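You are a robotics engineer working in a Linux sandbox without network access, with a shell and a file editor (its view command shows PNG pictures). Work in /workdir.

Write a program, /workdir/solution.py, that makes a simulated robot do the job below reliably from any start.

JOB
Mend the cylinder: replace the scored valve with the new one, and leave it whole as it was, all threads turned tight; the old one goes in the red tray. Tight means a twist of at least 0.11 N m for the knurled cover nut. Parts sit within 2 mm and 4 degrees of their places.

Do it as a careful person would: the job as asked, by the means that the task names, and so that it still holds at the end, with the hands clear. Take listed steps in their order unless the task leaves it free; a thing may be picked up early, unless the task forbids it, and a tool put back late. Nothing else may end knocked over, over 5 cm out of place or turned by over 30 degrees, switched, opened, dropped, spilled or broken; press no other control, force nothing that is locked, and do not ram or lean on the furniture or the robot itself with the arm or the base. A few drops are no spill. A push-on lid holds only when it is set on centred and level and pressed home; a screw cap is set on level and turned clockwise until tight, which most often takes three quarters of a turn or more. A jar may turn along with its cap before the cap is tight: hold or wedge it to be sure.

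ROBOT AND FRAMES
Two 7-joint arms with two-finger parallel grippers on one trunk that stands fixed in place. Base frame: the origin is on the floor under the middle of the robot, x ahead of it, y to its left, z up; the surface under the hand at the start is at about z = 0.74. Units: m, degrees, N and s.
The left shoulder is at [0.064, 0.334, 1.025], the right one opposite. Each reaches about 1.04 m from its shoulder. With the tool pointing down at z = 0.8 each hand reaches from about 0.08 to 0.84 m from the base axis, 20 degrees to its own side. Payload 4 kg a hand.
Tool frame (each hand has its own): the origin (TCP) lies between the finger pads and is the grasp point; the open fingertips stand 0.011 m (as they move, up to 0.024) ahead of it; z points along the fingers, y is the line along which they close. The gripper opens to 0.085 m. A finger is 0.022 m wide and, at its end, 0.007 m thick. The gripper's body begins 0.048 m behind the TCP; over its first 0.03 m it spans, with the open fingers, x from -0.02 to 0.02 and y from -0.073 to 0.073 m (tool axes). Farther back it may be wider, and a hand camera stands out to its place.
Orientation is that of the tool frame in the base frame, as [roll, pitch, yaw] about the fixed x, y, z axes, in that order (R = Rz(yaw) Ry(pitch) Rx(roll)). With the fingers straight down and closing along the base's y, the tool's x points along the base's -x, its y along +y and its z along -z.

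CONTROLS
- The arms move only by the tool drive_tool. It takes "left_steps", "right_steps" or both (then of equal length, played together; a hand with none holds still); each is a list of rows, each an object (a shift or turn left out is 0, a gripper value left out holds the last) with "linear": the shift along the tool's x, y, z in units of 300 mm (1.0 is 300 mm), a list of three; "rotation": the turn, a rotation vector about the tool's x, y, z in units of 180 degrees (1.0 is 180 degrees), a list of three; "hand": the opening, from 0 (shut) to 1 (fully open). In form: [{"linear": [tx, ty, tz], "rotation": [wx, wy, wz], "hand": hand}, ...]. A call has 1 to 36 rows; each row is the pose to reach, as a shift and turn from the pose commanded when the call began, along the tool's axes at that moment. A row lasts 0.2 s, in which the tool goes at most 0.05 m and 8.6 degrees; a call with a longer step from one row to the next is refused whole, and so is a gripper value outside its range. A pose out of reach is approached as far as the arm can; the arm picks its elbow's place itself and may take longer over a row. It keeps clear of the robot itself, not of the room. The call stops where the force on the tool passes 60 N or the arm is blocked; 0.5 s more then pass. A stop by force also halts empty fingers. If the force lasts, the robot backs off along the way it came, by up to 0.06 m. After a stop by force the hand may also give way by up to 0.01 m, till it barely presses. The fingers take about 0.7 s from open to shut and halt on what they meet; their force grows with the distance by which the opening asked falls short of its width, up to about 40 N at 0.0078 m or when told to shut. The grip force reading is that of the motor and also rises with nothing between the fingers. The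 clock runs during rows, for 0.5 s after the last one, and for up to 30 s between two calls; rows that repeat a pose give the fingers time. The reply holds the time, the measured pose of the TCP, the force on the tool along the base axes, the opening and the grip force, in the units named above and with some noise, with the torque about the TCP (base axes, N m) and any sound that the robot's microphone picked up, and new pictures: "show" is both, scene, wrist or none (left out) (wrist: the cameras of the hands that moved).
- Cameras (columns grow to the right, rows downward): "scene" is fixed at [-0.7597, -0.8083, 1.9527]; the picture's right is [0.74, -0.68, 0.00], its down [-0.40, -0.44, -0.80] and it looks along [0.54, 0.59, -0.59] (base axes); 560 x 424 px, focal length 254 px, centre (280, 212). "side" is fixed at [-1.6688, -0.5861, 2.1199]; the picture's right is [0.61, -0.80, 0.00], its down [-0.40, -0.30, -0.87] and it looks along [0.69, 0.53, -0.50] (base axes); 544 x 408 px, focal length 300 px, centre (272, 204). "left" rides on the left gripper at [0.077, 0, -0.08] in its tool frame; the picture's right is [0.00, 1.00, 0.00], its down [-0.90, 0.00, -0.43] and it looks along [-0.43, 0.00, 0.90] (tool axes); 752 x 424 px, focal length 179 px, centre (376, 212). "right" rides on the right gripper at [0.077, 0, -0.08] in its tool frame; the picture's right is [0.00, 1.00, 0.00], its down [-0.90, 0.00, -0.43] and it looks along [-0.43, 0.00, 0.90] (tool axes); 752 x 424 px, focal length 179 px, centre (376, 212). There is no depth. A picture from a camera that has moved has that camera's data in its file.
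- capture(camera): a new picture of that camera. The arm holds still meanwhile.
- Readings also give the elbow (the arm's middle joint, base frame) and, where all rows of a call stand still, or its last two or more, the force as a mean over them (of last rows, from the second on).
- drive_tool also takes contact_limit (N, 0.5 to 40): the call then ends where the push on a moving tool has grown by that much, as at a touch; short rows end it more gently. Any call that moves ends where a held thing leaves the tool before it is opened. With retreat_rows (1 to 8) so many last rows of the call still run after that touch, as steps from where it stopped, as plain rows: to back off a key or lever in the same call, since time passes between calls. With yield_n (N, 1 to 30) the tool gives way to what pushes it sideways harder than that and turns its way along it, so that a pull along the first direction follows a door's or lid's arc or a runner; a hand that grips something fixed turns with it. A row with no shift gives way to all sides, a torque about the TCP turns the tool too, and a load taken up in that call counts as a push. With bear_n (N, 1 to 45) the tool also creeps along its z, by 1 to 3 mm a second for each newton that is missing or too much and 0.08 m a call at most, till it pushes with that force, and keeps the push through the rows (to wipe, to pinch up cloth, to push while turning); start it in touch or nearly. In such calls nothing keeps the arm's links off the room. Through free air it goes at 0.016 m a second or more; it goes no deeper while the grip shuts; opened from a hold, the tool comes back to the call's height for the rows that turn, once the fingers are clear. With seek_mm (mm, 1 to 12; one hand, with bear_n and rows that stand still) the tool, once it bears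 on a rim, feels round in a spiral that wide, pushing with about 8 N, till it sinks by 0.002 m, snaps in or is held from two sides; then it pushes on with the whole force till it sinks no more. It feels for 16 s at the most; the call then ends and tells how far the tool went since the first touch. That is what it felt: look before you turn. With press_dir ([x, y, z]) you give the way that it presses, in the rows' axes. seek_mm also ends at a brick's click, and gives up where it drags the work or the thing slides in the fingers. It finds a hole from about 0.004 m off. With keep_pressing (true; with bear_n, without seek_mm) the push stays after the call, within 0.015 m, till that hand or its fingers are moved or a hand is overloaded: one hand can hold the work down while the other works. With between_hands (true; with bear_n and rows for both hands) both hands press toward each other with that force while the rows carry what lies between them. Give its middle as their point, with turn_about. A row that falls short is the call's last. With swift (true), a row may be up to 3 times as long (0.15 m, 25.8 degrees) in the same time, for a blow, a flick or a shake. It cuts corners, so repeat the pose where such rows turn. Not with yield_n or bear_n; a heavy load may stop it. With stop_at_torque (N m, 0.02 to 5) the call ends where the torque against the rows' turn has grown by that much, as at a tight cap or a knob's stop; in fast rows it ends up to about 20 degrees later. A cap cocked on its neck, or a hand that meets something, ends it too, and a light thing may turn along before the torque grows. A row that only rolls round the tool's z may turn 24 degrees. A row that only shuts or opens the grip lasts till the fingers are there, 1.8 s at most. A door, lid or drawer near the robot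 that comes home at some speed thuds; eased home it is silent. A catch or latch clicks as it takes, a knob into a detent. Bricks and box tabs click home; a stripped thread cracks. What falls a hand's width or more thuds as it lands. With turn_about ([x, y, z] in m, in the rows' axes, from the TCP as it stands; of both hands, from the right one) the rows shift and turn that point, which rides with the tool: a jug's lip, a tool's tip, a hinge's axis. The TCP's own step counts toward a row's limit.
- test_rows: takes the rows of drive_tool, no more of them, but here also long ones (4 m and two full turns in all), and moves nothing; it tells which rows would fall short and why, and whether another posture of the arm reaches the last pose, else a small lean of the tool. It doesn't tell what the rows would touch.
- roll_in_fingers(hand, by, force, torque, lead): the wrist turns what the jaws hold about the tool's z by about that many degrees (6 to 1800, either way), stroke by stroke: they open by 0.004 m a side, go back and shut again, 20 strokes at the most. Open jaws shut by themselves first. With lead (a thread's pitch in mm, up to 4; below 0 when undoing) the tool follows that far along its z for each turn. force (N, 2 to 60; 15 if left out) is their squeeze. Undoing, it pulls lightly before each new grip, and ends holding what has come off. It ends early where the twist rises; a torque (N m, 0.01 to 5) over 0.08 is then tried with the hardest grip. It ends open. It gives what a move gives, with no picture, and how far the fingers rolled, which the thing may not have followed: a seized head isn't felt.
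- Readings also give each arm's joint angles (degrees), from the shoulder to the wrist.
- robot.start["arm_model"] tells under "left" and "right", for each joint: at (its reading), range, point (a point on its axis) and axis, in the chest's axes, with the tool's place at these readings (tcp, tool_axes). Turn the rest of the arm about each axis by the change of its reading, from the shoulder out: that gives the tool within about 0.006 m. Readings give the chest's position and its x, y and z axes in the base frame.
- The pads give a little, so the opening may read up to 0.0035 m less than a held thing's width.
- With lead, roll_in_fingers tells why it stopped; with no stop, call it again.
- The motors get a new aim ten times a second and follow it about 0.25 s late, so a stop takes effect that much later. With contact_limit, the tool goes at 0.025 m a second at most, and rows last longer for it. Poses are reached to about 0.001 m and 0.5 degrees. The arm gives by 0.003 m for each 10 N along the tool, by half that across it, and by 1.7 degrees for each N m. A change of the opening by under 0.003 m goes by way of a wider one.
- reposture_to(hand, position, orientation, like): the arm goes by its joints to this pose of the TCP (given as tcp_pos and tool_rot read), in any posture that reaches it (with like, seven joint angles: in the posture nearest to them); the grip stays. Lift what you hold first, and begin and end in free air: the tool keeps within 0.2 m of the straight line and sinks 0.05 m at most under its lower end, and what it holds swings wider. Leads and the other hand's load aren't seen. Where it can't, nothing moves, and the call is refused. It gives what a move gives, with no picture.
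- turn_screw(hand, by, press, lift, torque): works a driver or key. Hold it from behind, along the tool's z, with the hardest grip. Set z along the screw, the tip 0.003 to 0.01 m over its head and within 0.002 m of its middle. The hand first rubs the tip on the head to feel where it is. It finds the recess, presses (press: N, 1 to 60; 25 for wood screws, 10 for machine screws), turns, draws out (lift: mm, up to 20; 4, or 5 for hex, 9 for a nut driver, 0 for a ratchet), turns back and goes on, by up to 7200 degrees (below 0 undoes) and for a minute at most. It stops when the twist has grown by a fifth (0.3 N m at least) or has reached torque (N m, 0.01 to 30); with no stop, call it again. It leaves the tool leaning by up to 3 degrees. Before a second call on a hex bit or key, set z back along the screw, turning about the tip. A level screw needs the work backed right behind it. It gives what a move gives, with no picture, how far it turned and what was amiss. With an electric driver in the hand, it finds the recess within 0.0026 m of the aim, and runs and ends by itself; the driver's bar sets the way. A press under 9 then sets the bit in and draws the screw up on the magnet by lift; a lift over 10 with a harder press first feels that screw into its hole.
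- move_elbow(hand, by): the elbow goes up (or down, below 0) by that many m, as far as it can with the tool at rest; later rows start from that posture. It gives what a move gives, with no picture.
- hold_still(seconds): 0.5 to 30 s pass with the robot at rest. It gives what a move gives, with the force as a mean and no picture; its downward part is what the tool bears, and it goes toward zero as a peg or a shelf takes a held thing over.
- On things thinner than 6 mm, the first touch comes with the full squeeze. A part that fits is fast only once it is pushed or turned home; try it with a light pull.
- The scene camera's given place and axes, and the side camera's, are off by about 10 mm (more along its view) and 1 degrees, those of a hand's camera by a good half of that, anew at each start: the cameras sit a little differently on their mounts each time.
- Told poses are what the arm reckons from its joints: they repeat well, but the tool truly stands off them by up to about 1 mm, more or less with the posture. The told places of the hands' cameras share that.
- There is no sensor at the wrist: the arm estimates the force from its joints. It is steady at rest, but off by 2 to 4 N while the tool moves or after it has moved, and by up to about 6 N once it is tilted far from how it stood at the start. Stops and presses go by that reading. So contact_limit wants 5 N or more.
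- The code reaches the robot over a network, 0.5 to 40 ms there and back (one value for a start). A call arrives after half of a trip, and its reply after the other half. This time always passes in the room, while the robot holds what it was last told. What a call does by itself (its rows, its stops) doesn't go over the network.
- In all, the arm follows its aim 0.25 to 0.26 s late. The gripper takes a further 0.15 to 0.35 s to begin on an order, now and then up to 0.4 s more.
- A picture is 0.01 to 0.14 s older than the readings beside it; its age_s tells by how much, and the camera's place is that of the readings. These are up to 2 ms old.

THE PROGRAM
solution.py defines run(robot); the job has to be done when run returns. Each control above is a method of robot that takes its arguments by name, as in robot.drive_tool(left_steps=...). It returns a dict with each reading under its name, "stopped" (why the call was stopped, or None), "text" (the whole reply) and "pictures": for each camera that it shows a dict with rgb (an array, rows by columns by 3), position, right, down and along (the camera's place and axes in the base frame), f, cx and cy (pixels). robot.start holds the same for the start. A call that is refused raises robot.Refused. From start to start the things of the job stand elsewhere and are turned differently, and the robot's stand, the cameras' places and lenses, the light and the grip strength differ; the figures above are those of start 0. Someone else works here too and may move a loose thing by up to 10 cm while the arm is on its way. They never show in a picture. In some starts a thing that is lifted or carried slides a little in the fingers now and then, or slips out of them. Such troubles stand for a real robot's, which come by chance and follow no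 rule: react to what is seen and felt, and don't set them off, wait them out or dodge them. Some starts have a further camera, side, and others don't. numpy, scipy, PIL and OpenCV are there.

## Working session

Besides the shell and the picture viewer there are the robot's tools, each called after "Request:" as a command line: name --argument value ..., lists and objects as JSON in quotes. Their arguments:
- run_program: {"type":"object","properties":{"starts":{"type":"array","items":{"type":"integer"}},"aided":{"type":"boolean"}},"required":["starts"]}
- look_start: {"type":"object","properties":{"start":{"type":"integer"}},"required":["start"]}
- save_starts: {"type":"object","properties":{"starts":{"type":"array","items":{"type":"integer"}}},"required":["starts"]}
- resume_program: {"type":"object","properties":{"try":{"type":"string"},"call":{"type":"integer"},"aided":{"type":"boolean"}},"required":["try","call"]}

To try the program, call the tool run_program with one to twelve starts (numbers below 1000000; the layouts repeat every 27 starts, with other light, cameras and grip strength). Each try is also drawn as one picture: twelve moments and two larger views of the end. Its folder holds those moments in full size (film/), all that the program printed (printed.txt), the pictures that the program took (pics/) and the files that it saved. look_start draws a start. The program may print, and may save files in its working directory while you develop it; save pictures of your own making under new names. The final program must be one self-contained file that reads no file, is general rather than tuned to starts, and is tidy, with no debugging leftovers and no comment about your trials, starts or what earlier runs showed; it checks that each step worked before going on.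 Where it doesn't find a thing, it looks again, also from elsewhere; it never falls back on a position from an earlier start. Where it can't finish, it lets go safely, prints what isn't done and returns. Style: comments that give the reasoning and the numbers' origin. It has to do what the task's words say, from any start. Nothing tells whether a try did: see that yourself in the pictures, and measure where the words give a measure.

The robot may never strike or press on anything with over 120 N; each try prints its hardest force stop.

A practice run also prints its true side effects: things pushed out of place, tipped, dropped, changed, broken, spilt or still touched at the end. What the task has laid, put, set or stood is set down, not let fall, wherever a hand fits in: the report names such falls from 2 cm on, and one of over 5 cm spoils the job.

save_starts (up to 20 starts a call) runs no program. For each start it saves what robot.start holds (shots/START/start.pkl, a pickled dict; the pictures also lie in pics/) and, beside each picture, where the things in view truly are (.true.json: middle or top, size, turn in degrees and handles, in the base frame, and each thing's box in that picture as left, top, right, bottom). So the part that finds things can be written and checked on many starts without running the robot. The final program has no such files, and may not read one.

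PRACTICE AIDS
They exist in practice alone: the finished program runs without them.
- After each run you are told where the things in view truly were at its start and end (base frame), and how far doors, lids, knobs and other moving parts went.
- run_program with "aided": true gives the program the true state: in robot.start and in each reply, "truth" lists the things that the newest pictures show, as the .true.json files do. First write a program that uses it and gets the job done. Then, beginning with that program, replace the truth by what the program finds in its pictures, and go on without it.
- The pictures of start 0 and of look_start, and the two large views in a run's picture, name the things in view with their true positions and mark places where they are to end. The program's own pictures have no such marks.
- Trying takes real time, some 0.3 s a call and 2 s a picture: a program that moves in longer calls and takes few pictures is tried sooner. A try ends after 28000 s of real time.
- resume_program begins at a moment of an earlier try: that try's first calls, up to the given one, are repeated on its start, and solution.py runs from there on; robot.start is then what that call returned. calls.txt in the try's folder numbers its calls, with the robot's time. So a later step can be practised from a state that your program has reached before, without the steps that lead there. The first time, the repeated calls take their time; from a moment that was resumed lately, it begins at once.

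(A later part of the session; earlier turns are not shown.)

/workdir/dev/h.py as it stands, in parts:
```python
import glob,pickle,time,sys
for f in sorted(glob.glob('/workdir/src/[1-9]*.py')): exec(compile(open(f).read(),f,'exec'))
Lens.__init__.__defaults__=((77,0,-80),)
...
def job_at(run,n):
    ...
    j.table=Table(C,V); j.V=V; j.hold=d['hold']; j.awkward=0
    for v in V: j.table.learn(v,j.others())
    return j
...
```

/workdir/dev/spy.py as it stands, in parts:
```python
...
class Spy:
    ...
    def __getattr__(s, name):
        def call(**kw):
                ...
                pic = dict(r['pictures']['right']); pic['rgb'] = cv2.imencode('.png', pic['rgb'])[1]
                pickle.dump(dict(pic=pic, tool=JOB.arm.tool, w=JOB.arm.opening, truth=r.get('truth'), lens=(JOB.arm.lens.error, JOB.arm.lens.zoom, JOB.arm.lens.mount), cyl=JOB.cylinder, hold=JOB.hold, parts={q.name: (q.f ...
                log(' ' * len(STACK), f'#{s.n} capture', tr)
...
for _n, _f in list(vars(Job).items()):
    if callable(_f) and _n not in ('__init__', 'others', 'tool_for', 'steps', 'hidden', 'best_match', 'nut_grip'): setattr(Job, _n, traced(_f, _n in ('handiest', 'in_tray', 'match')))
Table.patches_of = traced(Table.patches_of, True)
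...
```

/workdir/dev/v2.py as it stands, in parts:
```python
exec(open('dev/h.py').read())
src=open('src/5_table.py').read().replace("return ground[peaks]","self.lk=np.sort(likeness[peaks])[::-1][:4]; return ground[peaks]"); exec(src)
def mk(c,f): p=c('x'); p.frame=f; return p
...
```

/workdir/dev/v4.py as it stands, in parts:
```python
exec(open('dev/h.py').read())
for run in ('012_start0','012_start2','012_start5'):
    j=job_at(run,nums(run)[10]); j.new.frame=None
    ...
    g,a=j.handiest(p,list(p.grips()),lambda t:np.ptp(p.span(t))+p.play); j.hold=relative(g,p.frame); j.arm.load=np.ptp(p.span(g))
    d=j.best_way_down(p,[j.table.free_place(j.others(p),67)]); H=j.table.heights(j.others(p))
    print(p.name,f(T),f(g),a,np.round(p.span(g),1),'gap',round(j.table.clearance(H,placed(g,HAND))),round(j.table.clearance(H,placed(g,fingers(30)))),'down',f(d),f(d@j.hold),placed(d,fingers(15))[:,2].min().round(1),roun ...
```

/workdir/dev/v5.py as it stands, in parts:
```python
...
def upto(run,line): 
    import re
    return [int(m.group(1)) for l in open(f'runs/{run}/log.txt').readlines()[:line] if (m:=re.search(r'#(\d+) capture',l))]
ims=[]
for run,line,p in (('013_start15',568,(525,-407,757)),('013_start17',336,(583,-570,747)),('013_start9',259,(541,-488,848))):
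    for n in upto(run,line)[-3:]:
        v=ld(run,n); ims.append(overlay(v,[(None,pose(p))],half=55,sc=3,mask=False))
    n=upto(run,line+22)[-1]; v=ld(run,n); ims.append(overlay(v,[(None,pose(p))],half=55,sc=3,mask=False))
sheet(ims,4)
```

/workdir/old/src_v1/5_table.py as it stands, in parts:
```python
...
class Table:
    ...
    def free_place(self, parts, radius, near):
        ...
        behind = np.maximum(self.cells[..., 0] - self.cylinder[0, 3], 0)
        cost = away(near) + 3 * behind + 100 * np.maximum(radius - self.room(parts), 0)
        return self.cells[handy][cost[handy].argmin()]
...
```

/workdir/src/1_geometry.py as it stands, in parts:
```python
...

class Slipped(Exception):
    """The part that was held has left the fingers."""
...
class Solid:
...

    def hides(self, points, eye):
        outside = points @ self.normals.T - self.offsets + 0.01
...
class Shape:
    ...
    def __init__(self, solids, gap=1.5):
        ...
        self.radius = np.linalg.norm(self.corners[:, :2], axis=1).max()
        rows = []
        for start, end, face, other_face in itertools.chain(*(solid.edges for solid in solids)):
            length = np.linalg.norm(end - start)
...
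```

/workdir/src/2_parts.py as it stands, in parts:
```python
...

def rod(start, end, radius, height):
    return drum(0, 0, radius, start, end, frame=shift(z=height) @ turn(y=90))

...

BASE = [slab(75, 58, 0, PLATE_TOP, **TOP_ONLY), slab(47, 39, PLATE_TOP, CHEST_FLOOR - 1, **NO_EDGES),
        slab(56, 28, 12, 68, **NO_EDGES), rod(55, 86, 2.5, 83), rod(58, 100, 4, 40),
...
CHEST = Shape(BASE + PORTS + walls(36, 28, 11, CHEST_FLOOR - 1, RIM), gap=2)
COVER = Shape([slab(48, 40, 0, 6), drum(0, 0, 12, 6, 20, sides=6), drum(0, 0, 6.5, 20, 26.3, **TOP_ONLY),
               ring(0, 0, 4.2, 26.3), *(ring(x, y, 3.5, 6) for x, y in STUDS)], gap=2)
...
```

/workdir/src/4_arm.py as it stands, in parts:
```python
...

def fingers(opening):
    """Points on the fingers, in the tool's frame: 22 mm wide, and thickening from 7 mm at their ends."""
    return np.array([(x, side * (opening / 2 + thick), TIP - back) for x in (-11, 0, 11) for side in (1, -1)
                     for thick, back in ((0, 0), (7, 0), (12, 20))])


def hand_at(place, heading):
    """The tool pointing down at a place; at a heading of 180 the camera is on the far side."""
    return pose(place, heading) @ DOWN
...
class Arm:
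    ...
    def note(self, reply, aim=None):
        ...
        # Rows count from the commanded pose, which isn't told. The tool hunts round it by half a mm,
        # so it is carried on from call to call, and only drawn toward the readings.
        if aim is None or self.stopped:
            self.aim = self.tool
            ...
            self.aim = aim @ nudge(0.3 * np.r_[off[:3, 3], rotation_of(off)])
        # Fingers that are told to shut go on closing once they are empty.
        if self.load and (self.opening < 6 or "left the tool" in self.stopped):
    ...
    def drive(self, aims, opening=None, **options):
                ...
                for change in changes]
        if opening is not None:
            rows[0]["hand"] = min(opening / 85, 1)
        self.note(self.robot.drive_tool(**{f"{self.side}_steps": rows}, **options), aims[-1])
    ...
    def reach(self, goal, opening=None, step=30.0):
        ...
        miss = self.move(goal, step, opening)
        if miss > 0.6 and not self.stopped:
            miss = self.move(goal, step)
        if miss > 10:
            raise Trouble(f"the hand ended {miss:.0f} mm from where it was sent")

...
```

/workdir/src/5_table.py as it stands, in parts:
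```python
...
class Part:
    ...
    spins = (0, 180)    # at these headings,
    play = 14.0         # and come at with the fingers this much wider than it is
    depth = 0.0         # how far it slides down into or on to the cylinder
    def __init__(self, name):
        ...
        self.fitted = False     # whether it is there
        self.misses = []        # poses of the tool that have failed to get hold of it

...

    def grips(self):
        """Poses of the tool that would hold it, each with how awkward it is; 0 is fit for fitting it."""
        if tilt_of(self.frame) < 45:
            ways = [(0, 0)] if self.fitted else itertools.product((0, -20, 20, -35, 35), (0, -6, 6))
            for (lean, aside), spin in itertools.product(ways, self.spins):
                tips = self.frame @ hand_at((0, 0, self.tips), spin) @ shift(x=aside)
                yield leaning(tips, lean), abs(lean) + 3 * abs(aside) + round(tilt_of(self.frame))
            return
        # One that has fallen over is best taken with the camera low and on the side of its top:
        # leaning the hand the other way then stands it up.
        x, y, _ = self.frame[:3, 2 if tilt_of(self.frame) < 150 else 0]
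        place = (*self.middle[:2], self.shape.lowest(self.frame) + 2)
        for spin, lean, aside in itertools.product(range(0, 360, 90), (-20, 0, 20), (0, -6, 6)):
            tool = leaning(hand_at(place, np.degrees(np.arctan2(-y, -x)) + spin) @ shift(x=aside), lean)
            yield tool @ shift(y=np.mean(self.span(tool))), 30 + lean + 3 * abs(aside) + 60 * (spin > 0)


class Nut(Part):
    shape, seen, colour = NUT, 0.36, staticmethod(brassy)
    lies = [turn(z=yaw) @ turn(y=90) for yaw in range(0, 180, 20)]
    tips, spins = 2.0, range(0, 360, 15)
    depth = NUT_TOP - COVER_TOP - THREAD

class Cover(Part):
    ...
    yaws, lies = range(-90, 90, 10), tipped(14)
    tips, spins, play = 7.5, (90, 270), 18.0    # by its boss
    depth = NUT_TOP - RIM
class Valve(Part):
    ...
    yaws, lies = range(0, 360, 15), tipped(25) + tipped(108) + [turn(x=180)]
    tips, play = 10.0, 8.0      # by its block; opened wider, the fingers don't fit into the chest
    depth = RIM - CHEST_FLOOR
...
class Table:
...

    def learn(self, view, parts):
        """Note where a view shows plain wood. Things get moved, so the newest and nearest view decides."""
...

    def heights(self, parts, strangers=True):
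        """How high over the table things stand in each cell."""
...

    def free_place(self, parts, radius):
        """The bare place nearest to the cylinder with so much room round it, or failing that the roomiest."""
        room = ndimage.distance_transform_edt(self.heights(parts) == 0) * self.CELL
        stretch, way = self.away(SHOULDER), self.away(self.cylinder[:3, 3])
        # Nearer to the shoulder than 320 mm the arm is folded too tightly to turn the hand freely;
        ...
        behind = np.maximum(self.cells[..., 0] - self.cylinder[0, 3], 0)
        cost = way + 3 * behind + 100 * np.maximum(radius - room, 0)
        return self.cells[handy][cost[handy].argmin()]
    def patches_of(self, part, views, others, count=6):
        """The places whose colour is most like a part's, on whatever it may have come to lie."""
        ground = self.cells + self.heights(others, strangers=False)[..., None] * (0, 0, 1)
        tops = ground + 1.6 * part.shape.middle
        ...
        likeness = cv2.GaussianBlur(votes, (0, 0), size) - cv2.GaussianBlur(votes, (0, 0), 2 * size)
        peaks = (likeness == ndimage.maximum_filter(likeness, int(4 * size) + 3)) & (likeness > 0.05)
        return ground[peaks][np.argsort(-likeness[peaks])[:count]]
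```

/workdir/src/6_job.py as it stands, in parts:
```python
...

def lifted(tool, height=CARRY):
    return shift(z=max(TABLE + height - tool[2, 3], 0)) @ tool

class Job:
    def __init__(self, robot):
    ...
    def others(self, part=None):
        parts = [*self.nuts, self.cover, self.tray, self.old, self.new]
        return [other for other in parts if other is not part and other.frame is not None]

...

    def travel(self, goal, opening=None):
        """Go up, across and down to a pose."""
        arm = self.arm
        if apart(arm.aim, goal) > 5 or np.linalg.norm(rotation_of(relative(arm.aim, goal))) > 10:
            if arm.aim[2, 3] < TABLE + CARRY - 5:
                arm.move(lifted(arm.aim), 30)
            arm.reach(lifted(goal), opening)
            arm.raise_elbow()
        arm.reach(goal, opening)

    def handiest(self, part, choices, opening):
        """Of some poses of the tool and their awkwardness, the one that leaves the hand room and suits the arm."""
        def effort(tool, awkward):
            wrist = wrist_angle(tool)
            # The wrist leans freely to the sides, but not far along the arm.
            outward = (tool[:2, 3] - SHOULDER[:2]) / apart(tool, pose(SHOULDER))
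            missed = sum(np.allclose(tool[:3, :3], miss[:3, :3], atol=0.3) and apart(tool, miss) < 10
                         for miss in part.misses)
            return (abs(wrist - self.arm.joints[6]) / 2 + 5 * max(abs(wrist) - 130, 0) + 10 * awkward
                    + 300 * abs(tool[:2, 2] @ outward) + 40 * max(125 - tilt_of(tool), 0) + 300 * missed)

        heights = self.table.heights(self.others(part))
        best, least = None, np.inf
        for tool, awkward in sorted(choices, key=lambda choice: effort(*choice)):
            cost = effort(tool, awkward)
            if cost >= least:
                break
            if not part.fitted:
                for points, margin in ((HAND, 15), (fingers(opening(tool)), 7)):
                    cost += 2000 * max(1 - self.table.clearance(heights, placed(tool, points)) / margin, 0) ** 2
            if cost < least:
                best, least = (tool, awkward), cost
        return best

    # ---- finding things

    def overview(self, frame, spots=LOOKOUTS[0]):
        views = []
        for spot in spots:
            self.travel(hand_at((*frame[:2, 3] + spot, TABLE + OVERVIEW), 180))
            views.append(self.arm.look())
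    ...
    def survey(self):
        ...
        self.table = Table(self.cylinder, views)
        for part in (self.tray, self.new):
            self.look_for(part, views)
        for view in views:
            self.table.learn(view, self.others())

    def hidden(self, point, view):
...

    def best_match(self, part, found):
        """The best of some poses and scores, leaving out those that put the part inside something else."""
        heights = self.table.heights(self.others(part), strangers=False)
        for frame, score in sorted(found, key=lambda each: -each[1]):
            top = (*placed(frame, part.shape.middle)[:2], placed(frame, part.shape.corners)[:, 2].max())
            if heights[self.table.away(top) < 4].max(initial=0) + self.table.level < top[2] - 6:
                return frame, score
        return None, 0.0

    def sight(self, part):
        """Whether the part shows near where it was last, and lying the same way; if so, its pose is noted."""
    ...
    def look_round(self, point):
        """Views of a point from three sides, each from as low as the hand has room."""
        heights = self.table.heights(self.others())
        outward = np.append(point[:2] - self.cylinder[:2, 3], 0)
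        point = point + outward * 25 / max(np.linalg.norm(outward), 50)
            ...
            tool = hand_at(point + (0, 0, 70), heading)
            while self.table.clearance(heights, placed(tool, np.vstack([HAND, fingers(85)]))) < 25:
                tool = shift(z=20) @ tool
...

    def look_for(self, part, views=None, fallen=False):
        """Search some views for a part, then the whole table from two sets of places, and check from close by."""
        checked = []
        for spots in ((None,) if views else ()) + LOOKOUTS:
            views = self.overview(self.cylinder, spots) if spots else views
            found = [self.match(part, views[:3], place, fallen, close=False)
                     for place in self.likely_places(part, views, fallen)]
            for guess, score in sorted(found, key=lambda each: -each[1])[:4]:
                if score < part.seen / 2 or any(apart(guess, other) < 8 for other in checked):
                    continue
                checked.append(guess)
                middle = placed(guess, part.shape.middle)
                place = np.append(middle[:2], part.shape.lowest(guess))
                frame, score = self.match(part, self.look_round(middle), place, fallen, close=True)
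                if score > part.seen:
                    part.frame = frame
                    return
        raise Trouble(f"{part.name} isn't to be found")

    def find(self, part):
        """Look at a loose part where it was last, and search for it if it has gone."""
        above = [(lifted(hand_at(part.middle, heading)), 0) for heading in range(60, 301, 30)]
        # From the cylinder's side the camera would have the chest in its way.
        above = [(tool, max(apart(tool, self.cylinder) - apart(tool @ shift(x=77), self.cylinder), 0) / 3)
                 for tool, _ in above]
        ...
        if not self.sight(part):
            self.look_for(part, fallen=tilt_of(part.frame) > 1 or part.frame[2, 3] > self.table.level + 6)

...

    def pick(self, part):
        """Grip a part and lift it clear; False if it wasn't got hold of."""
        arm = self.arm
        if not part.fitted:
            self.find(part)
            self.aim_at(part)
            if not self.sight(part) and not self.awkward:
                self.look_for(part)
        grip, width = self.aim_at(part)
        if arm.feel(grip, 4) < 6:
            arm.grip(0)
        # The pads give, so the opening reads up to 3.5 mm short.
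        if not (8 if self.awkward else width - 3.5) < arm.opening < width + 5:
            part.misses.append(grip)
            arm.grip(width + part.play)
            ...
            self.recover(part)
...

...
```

View /workdir/pics/a.png

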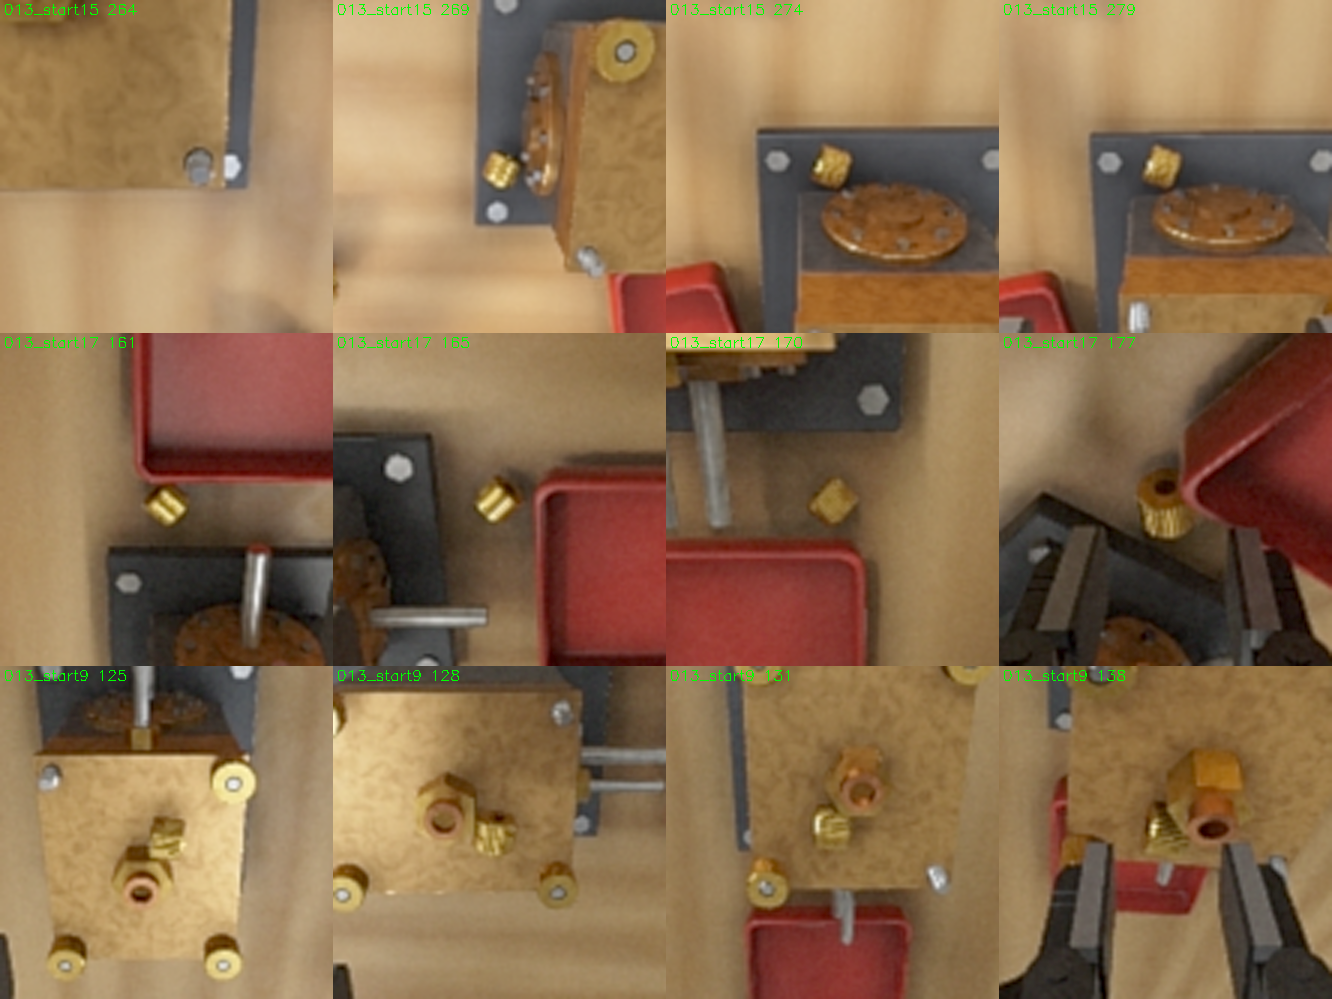

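```bash
cd /workdir && python - <<'E'
def edit(p):
    global s,path
    path='/workdir/src/'+p; s=open(path).read()
def save(): open(path,'w').write(s)
def swap(a,b,new):
    global s
    i=s.index(a); s=s[:i]+new+(s[s.index(b,i):] if b else '')
def rep(a,b):
    global s
    assert a in s,a; s=s.replace(a,b)
edit('1_geometry.py')
rep('''class Slipped(''','''class Blocked(Trouble):
    """The hand has met something, or the end of its reach, on the way to a pose."""

    def __init__(self, goal):
        super().__init__("the hand doesn't get to where it is needed")
        self.goal = goal


class Slipped(''')
rep('''    def hides(self''','''    def gaps(self, points):
        """About how far some points are outside it; below 0 they are inside."""
        return (points @ self.normals.T - self.offsets).max(1)

    def hides(self''')
rep('''        rows = []
        for start, end''','''        axis = np.linspace(0 * self.middle, 2 * self.middle, 7)
        self.core = axis[np.min([solid.gaps(axis) for solid in solids], axis=0) < 0.1]
        rows = []
        for start, end''')
save()
edit('2_parts.py')
rep('''def rod(start, end, radius, height):
    return drum(0, 0, radius, start, end, frame=shift(z=height) @ turn(y=90))''','''def rod(start, end, radius, height, **more):
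    return drum(0, 0, radius, start, end, frame=shift(z=height) @ turn(y=90), **more)''')
swap('BASE = [','PORTS =','''BASE = [slab(75, 58, -10, PLATE_TOP, **TOP_ONLY), slab(47, 39, 0, CHEST_FLOOR - 1, **NO_EDGES),
        rod(-55, 55, 27, 40, **NO_EDGES), rod(55, 86, 2.5, 83), rod(58, 100, 4, 40),
        *(drum(x, y, 5.2, 0, BOLT_TOP, **TOP_ONLY) for x, y in BOLTS)]
''')
rep('''COVER = Shape(''','''FIXED = CHEST.solids + [drum(x, y, 2.5, RIM, NUT_TOP) for x, y in STUDS]
COVER = Shape(''')
save()
edit('4_arm.py')
swap('def fingers(','def hand_at','''def fingers(opening):
    """Points on the fingers, in the tool's frame: 22 mm wide, and thickening from 7 mm at their ends."""
    section = ((0, 0), (7, 0), (0, 9), (8, 9), (0, 18), (13, 18), (0, 30), (18, 30))
    return np.array([(x, side * (opening / 2 + thick), TIP - back)
                     for x in around(11, 5.5) for side in (1, -1) for thick, back in section])


''')
swap('        if aim is None or self.stopped:','        # Fingers that','''        if aim is None or self.stopped or np.linalg.norm(relative(aim, self.tool)[:3, 3]) > 2:
            self.aim = self.tool
        else:
            off = relative(aim, self.tool)
            self.aim = aim @ nudge(0.3 * np.r_[off[:3, 3], rotation_of(off)])
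''')
rep('''        # so it is carried on from call to call, and only drawn toward the readings.''','''        # so while moves end where they should it is carried on, and only drawn toward the readings.''')
rep('''        if miss > 10:
            raise Trouble(f"the hand ended {miss:.0f} mm from where it was sent")''','''        if miss > 5 or np.linalg.norm(rotation_of(relative(self.tool, goal))) > 4:
            raise Blocked(goal)''')
rep("if miss > 0.6 and not self.stopped:\n            miss = self.move(goal, step)","if miss > 0.6 and not self.stopped:\n            miss = self.feel(goal, 5)")
rep("        if opening is not None:\n","        if opening is not None and abs(opening - self.opening) > 1:\n")
save()
edit('5_table.py')
rep("    play = 14.0         #","    play = 8.0          #")
rep("7.5, (90, 270), 18.0 ","7.5, (90, 270), 16.0 ")
rep("    tips, play = 10.0, 8.0      # by its block; opened wider, the fingers don't fit into the chest","    tips = 10.0         # by its block, over the foot")
rep("        self.misses = [] ","        self.lost = False       # whether it has fallen or been knocked since it was seen\n        self.misses = [] ")
swap('    def grips(','class Nut(','''    def grips(self):
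        """Poses of the tool that would hold it, each with how awkward it is; only 0 will do for fitting it."""
        # In a corner the hand has to lean, or take it with the edges or very ends of the fingers.
        ways = [(0, 0, 0)] if self.fitted else itertools.product((0, -20, 20, -35, 35), around(8, 4), (0, 3))
        for lean, aside, higher in ways:
            awkward = 3 * abs(aside) + 5 * higher
            if tilt_of(self.frame) < 45:
                for spin in self.spins:
                    tips = self.frame @ hand_at((0, 0, self.tips + higher), spin) @ shift(x=aside)
                    yield leaning(tips, lean), awkward + abs(lean) + round(tilt_of(self.frame))
                continue
            # One that has fallen over is best taken with the camera low and on the side of its top:
            # leaning the hand the other way then stands it up.
            x, y, _ = self.frame[:3, 2 if tilt_of(self.frame) < 150 else 0]
            place = (*self.middle[:2], self.shape.lowest(self.frame) + 1.5 + higher)
            for spin, askew in itertools.product(range(0, 360, 90), (0, -20, 20)):
                tips = hand_at(place, np.degrees(np.arctan2(-y, -x)) + spin + askew) @ shift(x=1.3 * aside)
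                tool = leaning(tips, lean)
                yield tool @ shift(y=np.mean(self.span(tool))), awkward + 10 + abs(lean + 20) + abs(askew) + 40 * (spin > 0)


''')
swap('    def heights(','    def free_place','''    def strangers(self):
        """The cells that aren't table: only the wood that joins up round the cylinder is."""
        patches, _ = ndimage.label(ndimage.median_filter(self.bare, 3) > 0.5)
        return patches != patches[len(patches) // 2, len(patches) // 2]

    def bodies(self, parts):
        return [(self.cylinder, FIXED)] + [(part.frame, part.shape.solids) for part in parts]

    def heights(self, parts):
        """How high over the table the cylinder and these parts stand in each cell."""
        corners = [placed(frame, solid.corners) for frame, solids in self.bodies(parts) for solid in solids]
        return np.max([self.under(each) * (each[:, 2].max() - self.level) for each in corners], axis=0)

    def gauge(self, parts, strangers=True):
        """A function that tells the least gap between some points and what stands on the table."""
        bodies = [(np.linalg.inv(frame), solids) for frame, solids in self.bodies(parts)]
        unknown = self.strangers()
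        outside, inside = (self.CELL * ndimage.distance_transform_edt(each) for each in (~unknown, unknown))

        def gap(points):
            least = min(solid.gaps(placed(inverse, points)).min() for inverse, solids in bodies for solid in solids)
            if not strangers:
                return least
            # A strange thing is taken for 55 mm high at its rim, and as steep as a leaflet on its stand,
            # which rises by 2 in 1. It may be a mere shadow, so it never counts as a sure collision.
            cell = tuple(np.clip((points - self.cells[0, 0])[:, :2] / self.CELL + 0.5, 0, len(unknown) - 1).astype(int).T)
            above = (points[:, 2] - self.level - 55 - 2.1 * inside[cell]) / 2.3
            return min(least, max(np.maximum(outside[cell], above).min(), 2))

        return gap

    def room(self, parts):
        """How far each cell is from the nearest thing."""
        return ndimage.distance_transform_edt((self.heights(parts) == 0) & ~self.strangers()) * self.CELL

''')
rep("        room = ndimage.distance_transform_edt(self.heights(parts) == 0) * self.CELL\n","")
rep("np.maximum(radius - room, 0)","np.maximum(radius - self.room(parts), 0)")
rep("self.heights(others, strangers=False)","self.heights(others)")
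rep("        peaks = (likeness ==","        likeness[np.abs(self.away(SHOULDER) - 490) > 280] = 0      # out of the hand's reach\n        peaks = (likeness ==")
save()
edit('6_job.py')
swap('def lifted(','class Job','''def lifted(tool, level=TABLE + CARRY):
    return shift(z=max(level - tool[2, 3], 0)) @ tool


''')
swap('    def travel(','    # ---- finding things','''    def travel(self, goal, opening=None):
        """Go up, across, and down to a pose, feeling for anything that may be in the way down."""
        arm = self.arm
        if apart(arm.aim, goal) > 5 or np.linalg.norm(rotation_of(relative(arm.aim, goal))) > 10:
            level = max(TABLE + CARRY, arm.aim[2, 3] - 2, goal[2, 3])
            if arm.aim[2, 3] < level - 5:
                arm.move(lifted(arm.aim, level), 30)
            arm.reach(lifted(goal, level), opening)
            arm.raise_elbow()
        if goal[2, 3] < min(arm.aim[2, 3], TABLE + CARRY) - 5 and arm.move(goal, 5, opening, contact_limit=12) > 5:
            raise Blocked(goal)
        if np.abs(relative(arm.tool, goal)[:3, 3]).max() > 0.4 or opening is not None and abs(opening - arm.opening) > 1:
            arm.reach(goal, opening)

    def handiest(self, part, choices, opening):
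        """Of some poses of the tool and their awkwardness, the one that leaves the hand room and suits the arm."""
        def effort(tool, awkward):
            wrist = wrist_angle(tool)
            # The wrist leans freely to the sides, but not far along the arm.
            outward = (tool[:2, 3] - SHOULDER[:2]) / apart(tool, pose(SHOULDER))
            missed = sum(np.allclose(tool[:3, :3], miss[:3, :3], atol=0.3) and apart(tool, miss) < 20
                         for miss in part.misses)
            return (abs(wrist - self.arm.joints[6]) / 2 + 10 * max(abs(wrist) - 130, 0) + 10 * awkward
                    + 300 * abs(tool[:2, 2] @ outward) + 800 * missed)

        gap = self.table.gauge(self.others(part))
        best, least = None, np.inf
        for tool, awkward in sorted(choices, key=lambda choice: effort(*choice)):
            cost = effort(tool, awkward)
            if cost >= least:
                break
            if not part.fitted:
                # Points on the hand are 22 mm apart, so a corner can poke between them.
                for points, margin in ((HAND, 15), (fingers(opening(tool)), 3)):
                    cost += 3000 * max(1 - gap(placed(tool, points)) / margin, 0) ** 2
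            if cost < least:
                best, least = (tool, awkward), cost
        return best

''')
rep('''        for part in (self.tray, self.new):
            self.look_for(part, views)
        for view in views:
            self.table.learn(view, self.others())
''','''        self.table.learn(views, self.others())
        for part in (self.tray, self.new):
            self.look_for(part, views)
            self.table.learn(views, self.others())
''')
rep("self.table.learn(self.arm.look(), self.others())","self.table.learn([self.arm.look()], self.others())")
swap('    def best_match(','    def sight(','''    def best_match(self, part, found):
        """The best of some poses and scores, leaving out those that put the part inside something or in mid air."""
        gap = self.table.gauge(self.others(part), strangers=False)
        for frame, score in sorted(found, key=lambda each: -each[1]):
            points = placed(frame, np.vstack([part.shape.corners, part.shape.core]))
            if -4 < min(gap(points), points[:, 2].min() - self.table.level) < 2 + part.shape.radius / 2:
                return frame, score
        return None, 0.0

''')
rep("        heights = self.table.heights(self.others())\n        outward","        gap = self.table.gauge(self.others())\n        outward")
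rep("while self.table.clearance(heights, placed(tool, np.vstack([HAND, fingers(85)]))) < 25:","while gap(placed(tool, np.vstack([HAND, fingers(85), fingers(0)]))) < (50 if self.arm.load else 25):")
swap('    def look_for(','    def find(','''    def look_for(self, part, views=None, fallen=False):
        """Search some views for a part, then the whole table from two sets of places, and check from close by."""
        checked, best = [], (None, 0.7 * part.seen)
        for spots in ((None,) if views else ()) + LOOKOUTS:
            views = self.overview(self.cylinder, spots) if spots else views
            found = [self.match(part, views[:3], place, fallen, close=False)
                     for place in self.likely_places(part, views, fallen)]
            for guess, score in sorted(found, key=lambda each: -each[1])[:4]:
                if score < part.seen / 2 or any(apart(guess, other) < 8 for other in checked):
                    continue
                checked.append(guess)
                middle = placed(guess, part.shape.middle)
                place = np.append(middle[:2], part.shape.lowest(guess))
                best = max(best, self.match(part, self.look_round(middle), place, fallen, close=True),
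                           key=lambda each: each[1])
                if best[1] > part.seen:
                    part.frame = best[0]
                    return
        # A fallen part may be half hidden. A fair likeness is worth a try: the fingers will tell.
        if best[0] is None or not fallen:
            raise Trouble(f"{part.name} isn't to be found")
        part.frame = best[0]

''')
swap('    def pick(','    def tool_for(','''    def pick(self, part):
        """Grip a part and lift it clear."""
        arm = self.arm
        if not part.fitted:
            if self.stands(part):
                self.find(part)
            self.aim_at(part)
            if self.stands(part) and not self.sight(part):
                self.look_for(part)
        grip, width = self.aim_at(part)
        if arm.feel(grip, 4) < 6:
            arm.grip(0)
        # Closing, the fingers centre the part between them. The pads give, so the opening reads up to 3.5 mm short.
        self.hold = shift(y=-np.mean(part.span(arm.tool))) @ relative(arm.tool, part.frame)
        if (8 if self.awkward else width - 3.5) < arm.opening < width + 5:
            if part.fitted and part in self.nuts:
                self.unscrew(part)
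            arm.load, part.fitted = width, False
            if arm.feel(arm.aim @ shift(z=-HOVER), 4, limit=20) < 5:
                return
        part.misses.append(grip)
        part.lost = True
        arm.grip(width + part.play)
        arm.feel(grip @ shift(z=-HOVER), 5, limit=20)

    def stands(self, part):
        """Whether a part is upright on the table or in the tray, where one picture tells its place."""
        return tilt_of(part.frame) < 1 and part.frame[2, 3] < self.table.level + TRAY_FLOOR + 2

''')
rep("self.look_for(part, fallen=tilt_of(part.frame) > 1 or part.frame[2, 3] > self.table.level + 6)","self.look_for(part)")
rep('''        if tilt_of(part.frame) > 1 or not self.sight(part):
            self.recover(part)
        return tilt_of(part.frame) < 20
''','''        part.lost = not (self.stands(part) and self.sight(part))
        return not part.lost
''')
rep("if self.table.clearance(self.table.heights(self.others(part)), place[None]) > radius - 10:","if self.table.room(self.others(part))[self.table.away(place) < 1].min() > radius - 10:")
swap('        if abs(self.height_error(part, part.home)) < 2.5:','    def seat(','''        if abs(self.height_error(part, part.home)) > 2.5:
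            self.recover(part)
        return part.fitted and part.frame[2, 3] - part.home[2, 3] < 2

''')
swap('    def deliver(','        part.fitted = (apart','''    def deliver(self, part, put):
        """Pick a part up and put it somewhere, anew if it is dropped or doesn't end up there."""
        part.misses = []
        for _ in range(30):
            try:
                if part.lost:
                    self.recover(part)
                elif not self.arm.load:
                    self.pick(part)
                elif self.awkward:
                    self.park(part)
                elif put(part):
                    return
            except Slipped:
                print(f"{part.name} has slipped from the fingers.".capitalize())
                part.frame, part.lost = self.arm.tool @ self.hold, True
            except Blocked as blocked:
                part.misses.append(blocked.goal)
        raise Trouble(f"{part.name} can't be brought to its place")

    def recover(self, part):
        """Find out what has become of a part that isn't where it was thought to be."""
        self.arm.move(lifted(self.arm.aim), 15)
        self.look_for(part, self.look_round(np.append(part.middle[:2], TABLE + RIM)), fallen=True)
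        part.lost = False
''')
rep("if other is not part and other.frame is not None]","if other is not part and other.frame is not None and not other.lost]")
swap('    def unscrew(','    def nut_grip','''    def unscrew(self, nut):
        """Roll a nut off its stud. A call lasts a minute, which is about two of the thread's six turns."""
        to_go = (nut.home[2, 3] + THREAD - nut.frame[2, 3]) / PITCH * 360
        for _ in range(10):
            if to_go < -180 or to_go < 360 and (self.arm.stopped or self.arm.opening < 20):
                # At the very mouth of the thread a nut can jam; half a turn inward frees it.
                self.arm.reach(self.nut_grip(nut, THREAD - 2), opening=24)
                to_go = self.arm.screw(180, torque=TIGHT)
            to_go -= self.arm.screw(-720, force=40)
            if "come off" in self.arm.stopped:
                return
            if "hold nothing" in self.arm.stopped or "left the tool" in self.arm.stopped:
                raise Slipped
        raise Trouble(f"{nut.name} doesn't come off its stud")

''')
rep("self.arm.screw(-720, force=40)","self.arm.screw(-1800, force=40)")
rep("self.arm.reach(lifted(self.arm.tool, OVERVIEW))","self.arm.move(lifted(self.arm.aim, TABLE + OVERVIEW), 20)")
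save()
edit('5_table.py')
swap('    def learn(','    def strangers','''    def learn(self, views, parts):
        """Note where some views show plain wood. Things get moved, so the newest and nearest view decides."""
        for view in views:
            hue, saturation, brightness = colour_against(view, self.wood)
            smooth = cv2.GaussianBlur(view.contrast, (0, 0), 1) < 0.05
            plain = smooth & (np.abs(hue) < 12) & (saturation > 0.4) & (brightness > 0.4)
            covered = cv2.dilate(sum(view.covered_by(corners) for corners in self.known(parts)), np.ones((7, 7)))
            shown = view.sample(view.clear * (covered == 0), self.cells) == 1
            weight = np.where(self.away(view.tool[:3, 3]) < 70, 0.6, 0.4)
            self.bare += weight * shown * (view.sample(plain.astype(np.float32), self.cells) - self.bare)
        for corners in self.known(parts):
            if corners[:, 2].min() < self.level + 5:
                self.bare[self.under(corners, 14)] = 1

''')
save()
path='/workdir/dev/h.py'; s=open(path).read(); rep("for v in V: j.table.learn(v,j.others())","j.table.learn(V,j.others())"); save()
path='/workdir/dev/spy.py'; s=open(path).read(); rep("'nut_grip')","'nut_grip', 'stands')"); rep("for q in JOB.others()}, stack","for q in [*JOB.nuts, JOB.cover, JOB.tray, JOB.old, JOB.new]}, stack"); save()
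path='/workdir/dev/v4.py'; s=open(path).read(); rep("H=j.table.heights(j.others(p))","H=j.table.gauge(j.others(p))"); rep("j.table.clearance(H,","H("); rep("fingers(30)","fingers(np.ptp(p.span(g))+p.play)"); rep("('012_start0','012_start2','012_start5')","('012_start5',)")
s+='''
import re
for run,line,name,pos in (('013_start15',568,1,(525,-407,749)),('013_start17',336,0,(583,-570,740)),('013_start9',259,0,(541,-488,840))):
    N=[int(m.group(1)) for l in open(f'runs/{run}/log.txt').readlines()[:line] if (m:=re.search(r'#(\\d+) capture',l))]
    j=job_at(run,N[-1]); p=j.nuts[name]; p.frame,q=j.match(p,[ld(run,n) for n in N[-3:]],np.array(pos,float),True,True); t0=time.time()
    g,a=j.handiest(p,list(p.grips()),lambda t:np.ptp(p.span(t))+p.play); H=j.table.gauge(j.others(p))
    print(run,f(p.frame),q,f(g),a,np.round(p.span(g),1),placed(np.linalg.inv(g),p.middle),'gap',round(H(placed(g,HAND))),round(H(placed(g,fingers(np.ptp(p.span(g))+8))),1),round(time.time()-t0,1))
'''; save()
E
python dev/v4.py
cat > dev/s_nut.py <<'E'
def steps(job):
    nut = job.nuts[RNG.integers(4)]
    def on_stud(part):
        if not job.lower_on(nut, pose(nut.home[:3, 3] + (0, 0, THREAD), yaw_of(job.arm.aim @ job.hold))): job.park(nut); return False
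        job.arm.screw(400, torque=TIGHT); nut.frame, nut.fitted = shift(z=5.2) @ nut.home, True
        job.let_go(nut); log('ONSTUD False')
        return True
    def loop():
        for k in range(20):
            if job.robot.last['t'] > 900: break
            dropping(job, nut, job.park, 'cyl'); dropping(job, nut, on_stud, 'cyl')
            if k == 0: dropping(job, job.new, lambda p: job.travel(shift(z=8) @ lifted(hand_at(job.cylinder[:3, 3] + (-140, 0, 0), 120))) or job.park(p), 'any')
    return [('survey', job.survey), ('loop', loop)]
Job.steps = steps
E
dev/mk.sh dev/spy.py dev/drop.py dev/s_nut.py
```

```text
the red tray [('<545.7 -644.9 740.5 y-90.1 t0.0>', 0.61)] 0.3
the new valve [('<348.6 -472.0 740.5 y158.4 t0.0>', 0.29), ('<507.7 -399.0 754.5 y-134.4 t0.0>', 0.12), ('None', 0.0), ('<545.2 -465.9 840.5 y152.5 t0.0>', 0.1), ('<581.3 -500.2 840.5 y87.8 t0.0>', 0.14), ('<519.9 -500.5 840.5 y94.2 t0.0>', 0.11)] 1.5
nut 1 <583.6 -512.1 840.5 y-90.0 t0.0> <583.6 -512.1 866.3 y-15.0 t180.0> 0 [-7.8  7.8] gap 23 2 down <426.1 -526.5 766.3 y-30.0 t180.0> <426.1 -526.5 740.5 y-105.0 t0.0> 742.5 0.0
the cover <550.1 -470.5 834.5 y-90.0 t0.0> <550.1 -470.5 865.8 y0.0 t180.0> 0 [-10.4  10.4] gap 31 10 down <426.1 -526.5 771.8 y-30.0 t180.0> <426.1 -526.5 740.5 y-120.0 t0.0> 748.0 0.0
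the scored valve <550.1 -473.5 812.5 y-90.0 t0.0> <550.1 -473.5 846.3 y-90.0 t180.0> 0 [-10.  10.] gap 10 0 down <426.1 -526.5 774.3 y-30.0 t180.0> <426.1 -526.5 740.5 y-30.0 t0.0> 750.5 0.0
the new valve <348.6 -472.0 740.5 y158.4 t0.0> <348.6 -472.0 774.3 y-21.6 t180.0> 0 [-10.  10.] gap 60 121 down <422.1 -514.5 774.3 y-30.0 t180.0> <422.1 -514.5 740.5 y150.0 t0.0> 750.5 0.0
nut 1 <600.1 -470.5 748.5 y-90.0 t0.0> <612.2 -470.5 779.6 y-180.0 t160.0> 47 [-7.7  7.7] gap 10 5 down <420.0 -537.0 771.6 y60.0 t160.0> <426.1 -526.5 740.5 y150.0 t0.0> 745.5 2.0
nut 1 <502.1 -470.6 748.5 y-90.0 t0.0> <484.4 -470.6 776.3 y0.0 t145.0> 47 [-7.7  7.7] gap 20 3 down <417.2 -541.8 768.3 y60.0 t145.0> <426.1 -526.5 740.5 y-30.0 t0.0> 742.5 1.2
nut 1 <550.0 -404.5 748.5 y-90.0 t0.0> <550.0 -388.4 776.6 y90.0 t160.0> 44 [-7.7  7.7] gap 15 4 down <418.0 -540.5 768.6 y-120.0 t160.0> <426.1 -526.5 740.5 y60.0 t0.0> 742.5 0.8
nut 1 <394.0 -350.0 747.7 y0.0 t90.0> <408.1 -350.0 767.6 y0.0 t160.0> 10 [-7.7  7.7] gap 33 71 down <418.1 -540.3 763.0 y60.0 t130.0> <425.0 -528.3 742.9 y60.0 t20.0> 739.2 0.1
nut 1 <502.1 -464.6 756.2 y0.0 t90.0> <483.5 -470.6 776.1 y180.0 t160.0> 74 [-6.  6.] gap 14 5 down <435.3 -531.8 773.3 y-30.0 t180.0> <423.1 -531.7 748.2 y150.0 t90.0> 749.5 0.6
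the new valve <400.0 -540.5 756.1 y0.0 t108.0> <402.1 -558.1 767.6 y-90.0 t160.0> 10 [-21.4  21.4] gap 42 47 down <414.8 -523.0 770.3 y60.0 t130.0> <419.0 -519.9 749.7 y150.0 t38.0> 746.5 0.1
the new valve <400.0 -550.0 760.0 y0.0 t180.0> <407.4 -553.5 767.6 y-20.0 t160.0> 30 [-19.9  19.9] gap 18 59 down <415.9 -526.9 774.7 y60.0 t130.0> <417.4 -522.7 764.4 y106.8 t110.0> 750.9 0.1
013_start15 <518.4 -403.6 759.5 y81.2 t95.5> 0.59101635 <526.6 -387.6 778.0 y83.6 t145.0> 97 [-7.6  7.6] [-4.52 -0.77 26.41] gap 17 3.0 0.4
013_start17 <588.0 -574.9 747.7 y-45.5 t91.3> 0.47753298 <585.8 -565.9 768.0 y-115.3 t180.0> 117 [-8.2  8.2] [ 5.2  -0.14 20.46] gap 3 2.8 1.1
013_start9 <547.1 -487.3 848.0 y95.4 t83.0> 0.40544042 <540.1 -500.4 870.7 y-95.4 t145.0> 80 [-6.6  6.6] [ 1.43  0.23 25.84] gap 22 3.5 0.2
1333 solution.py
```

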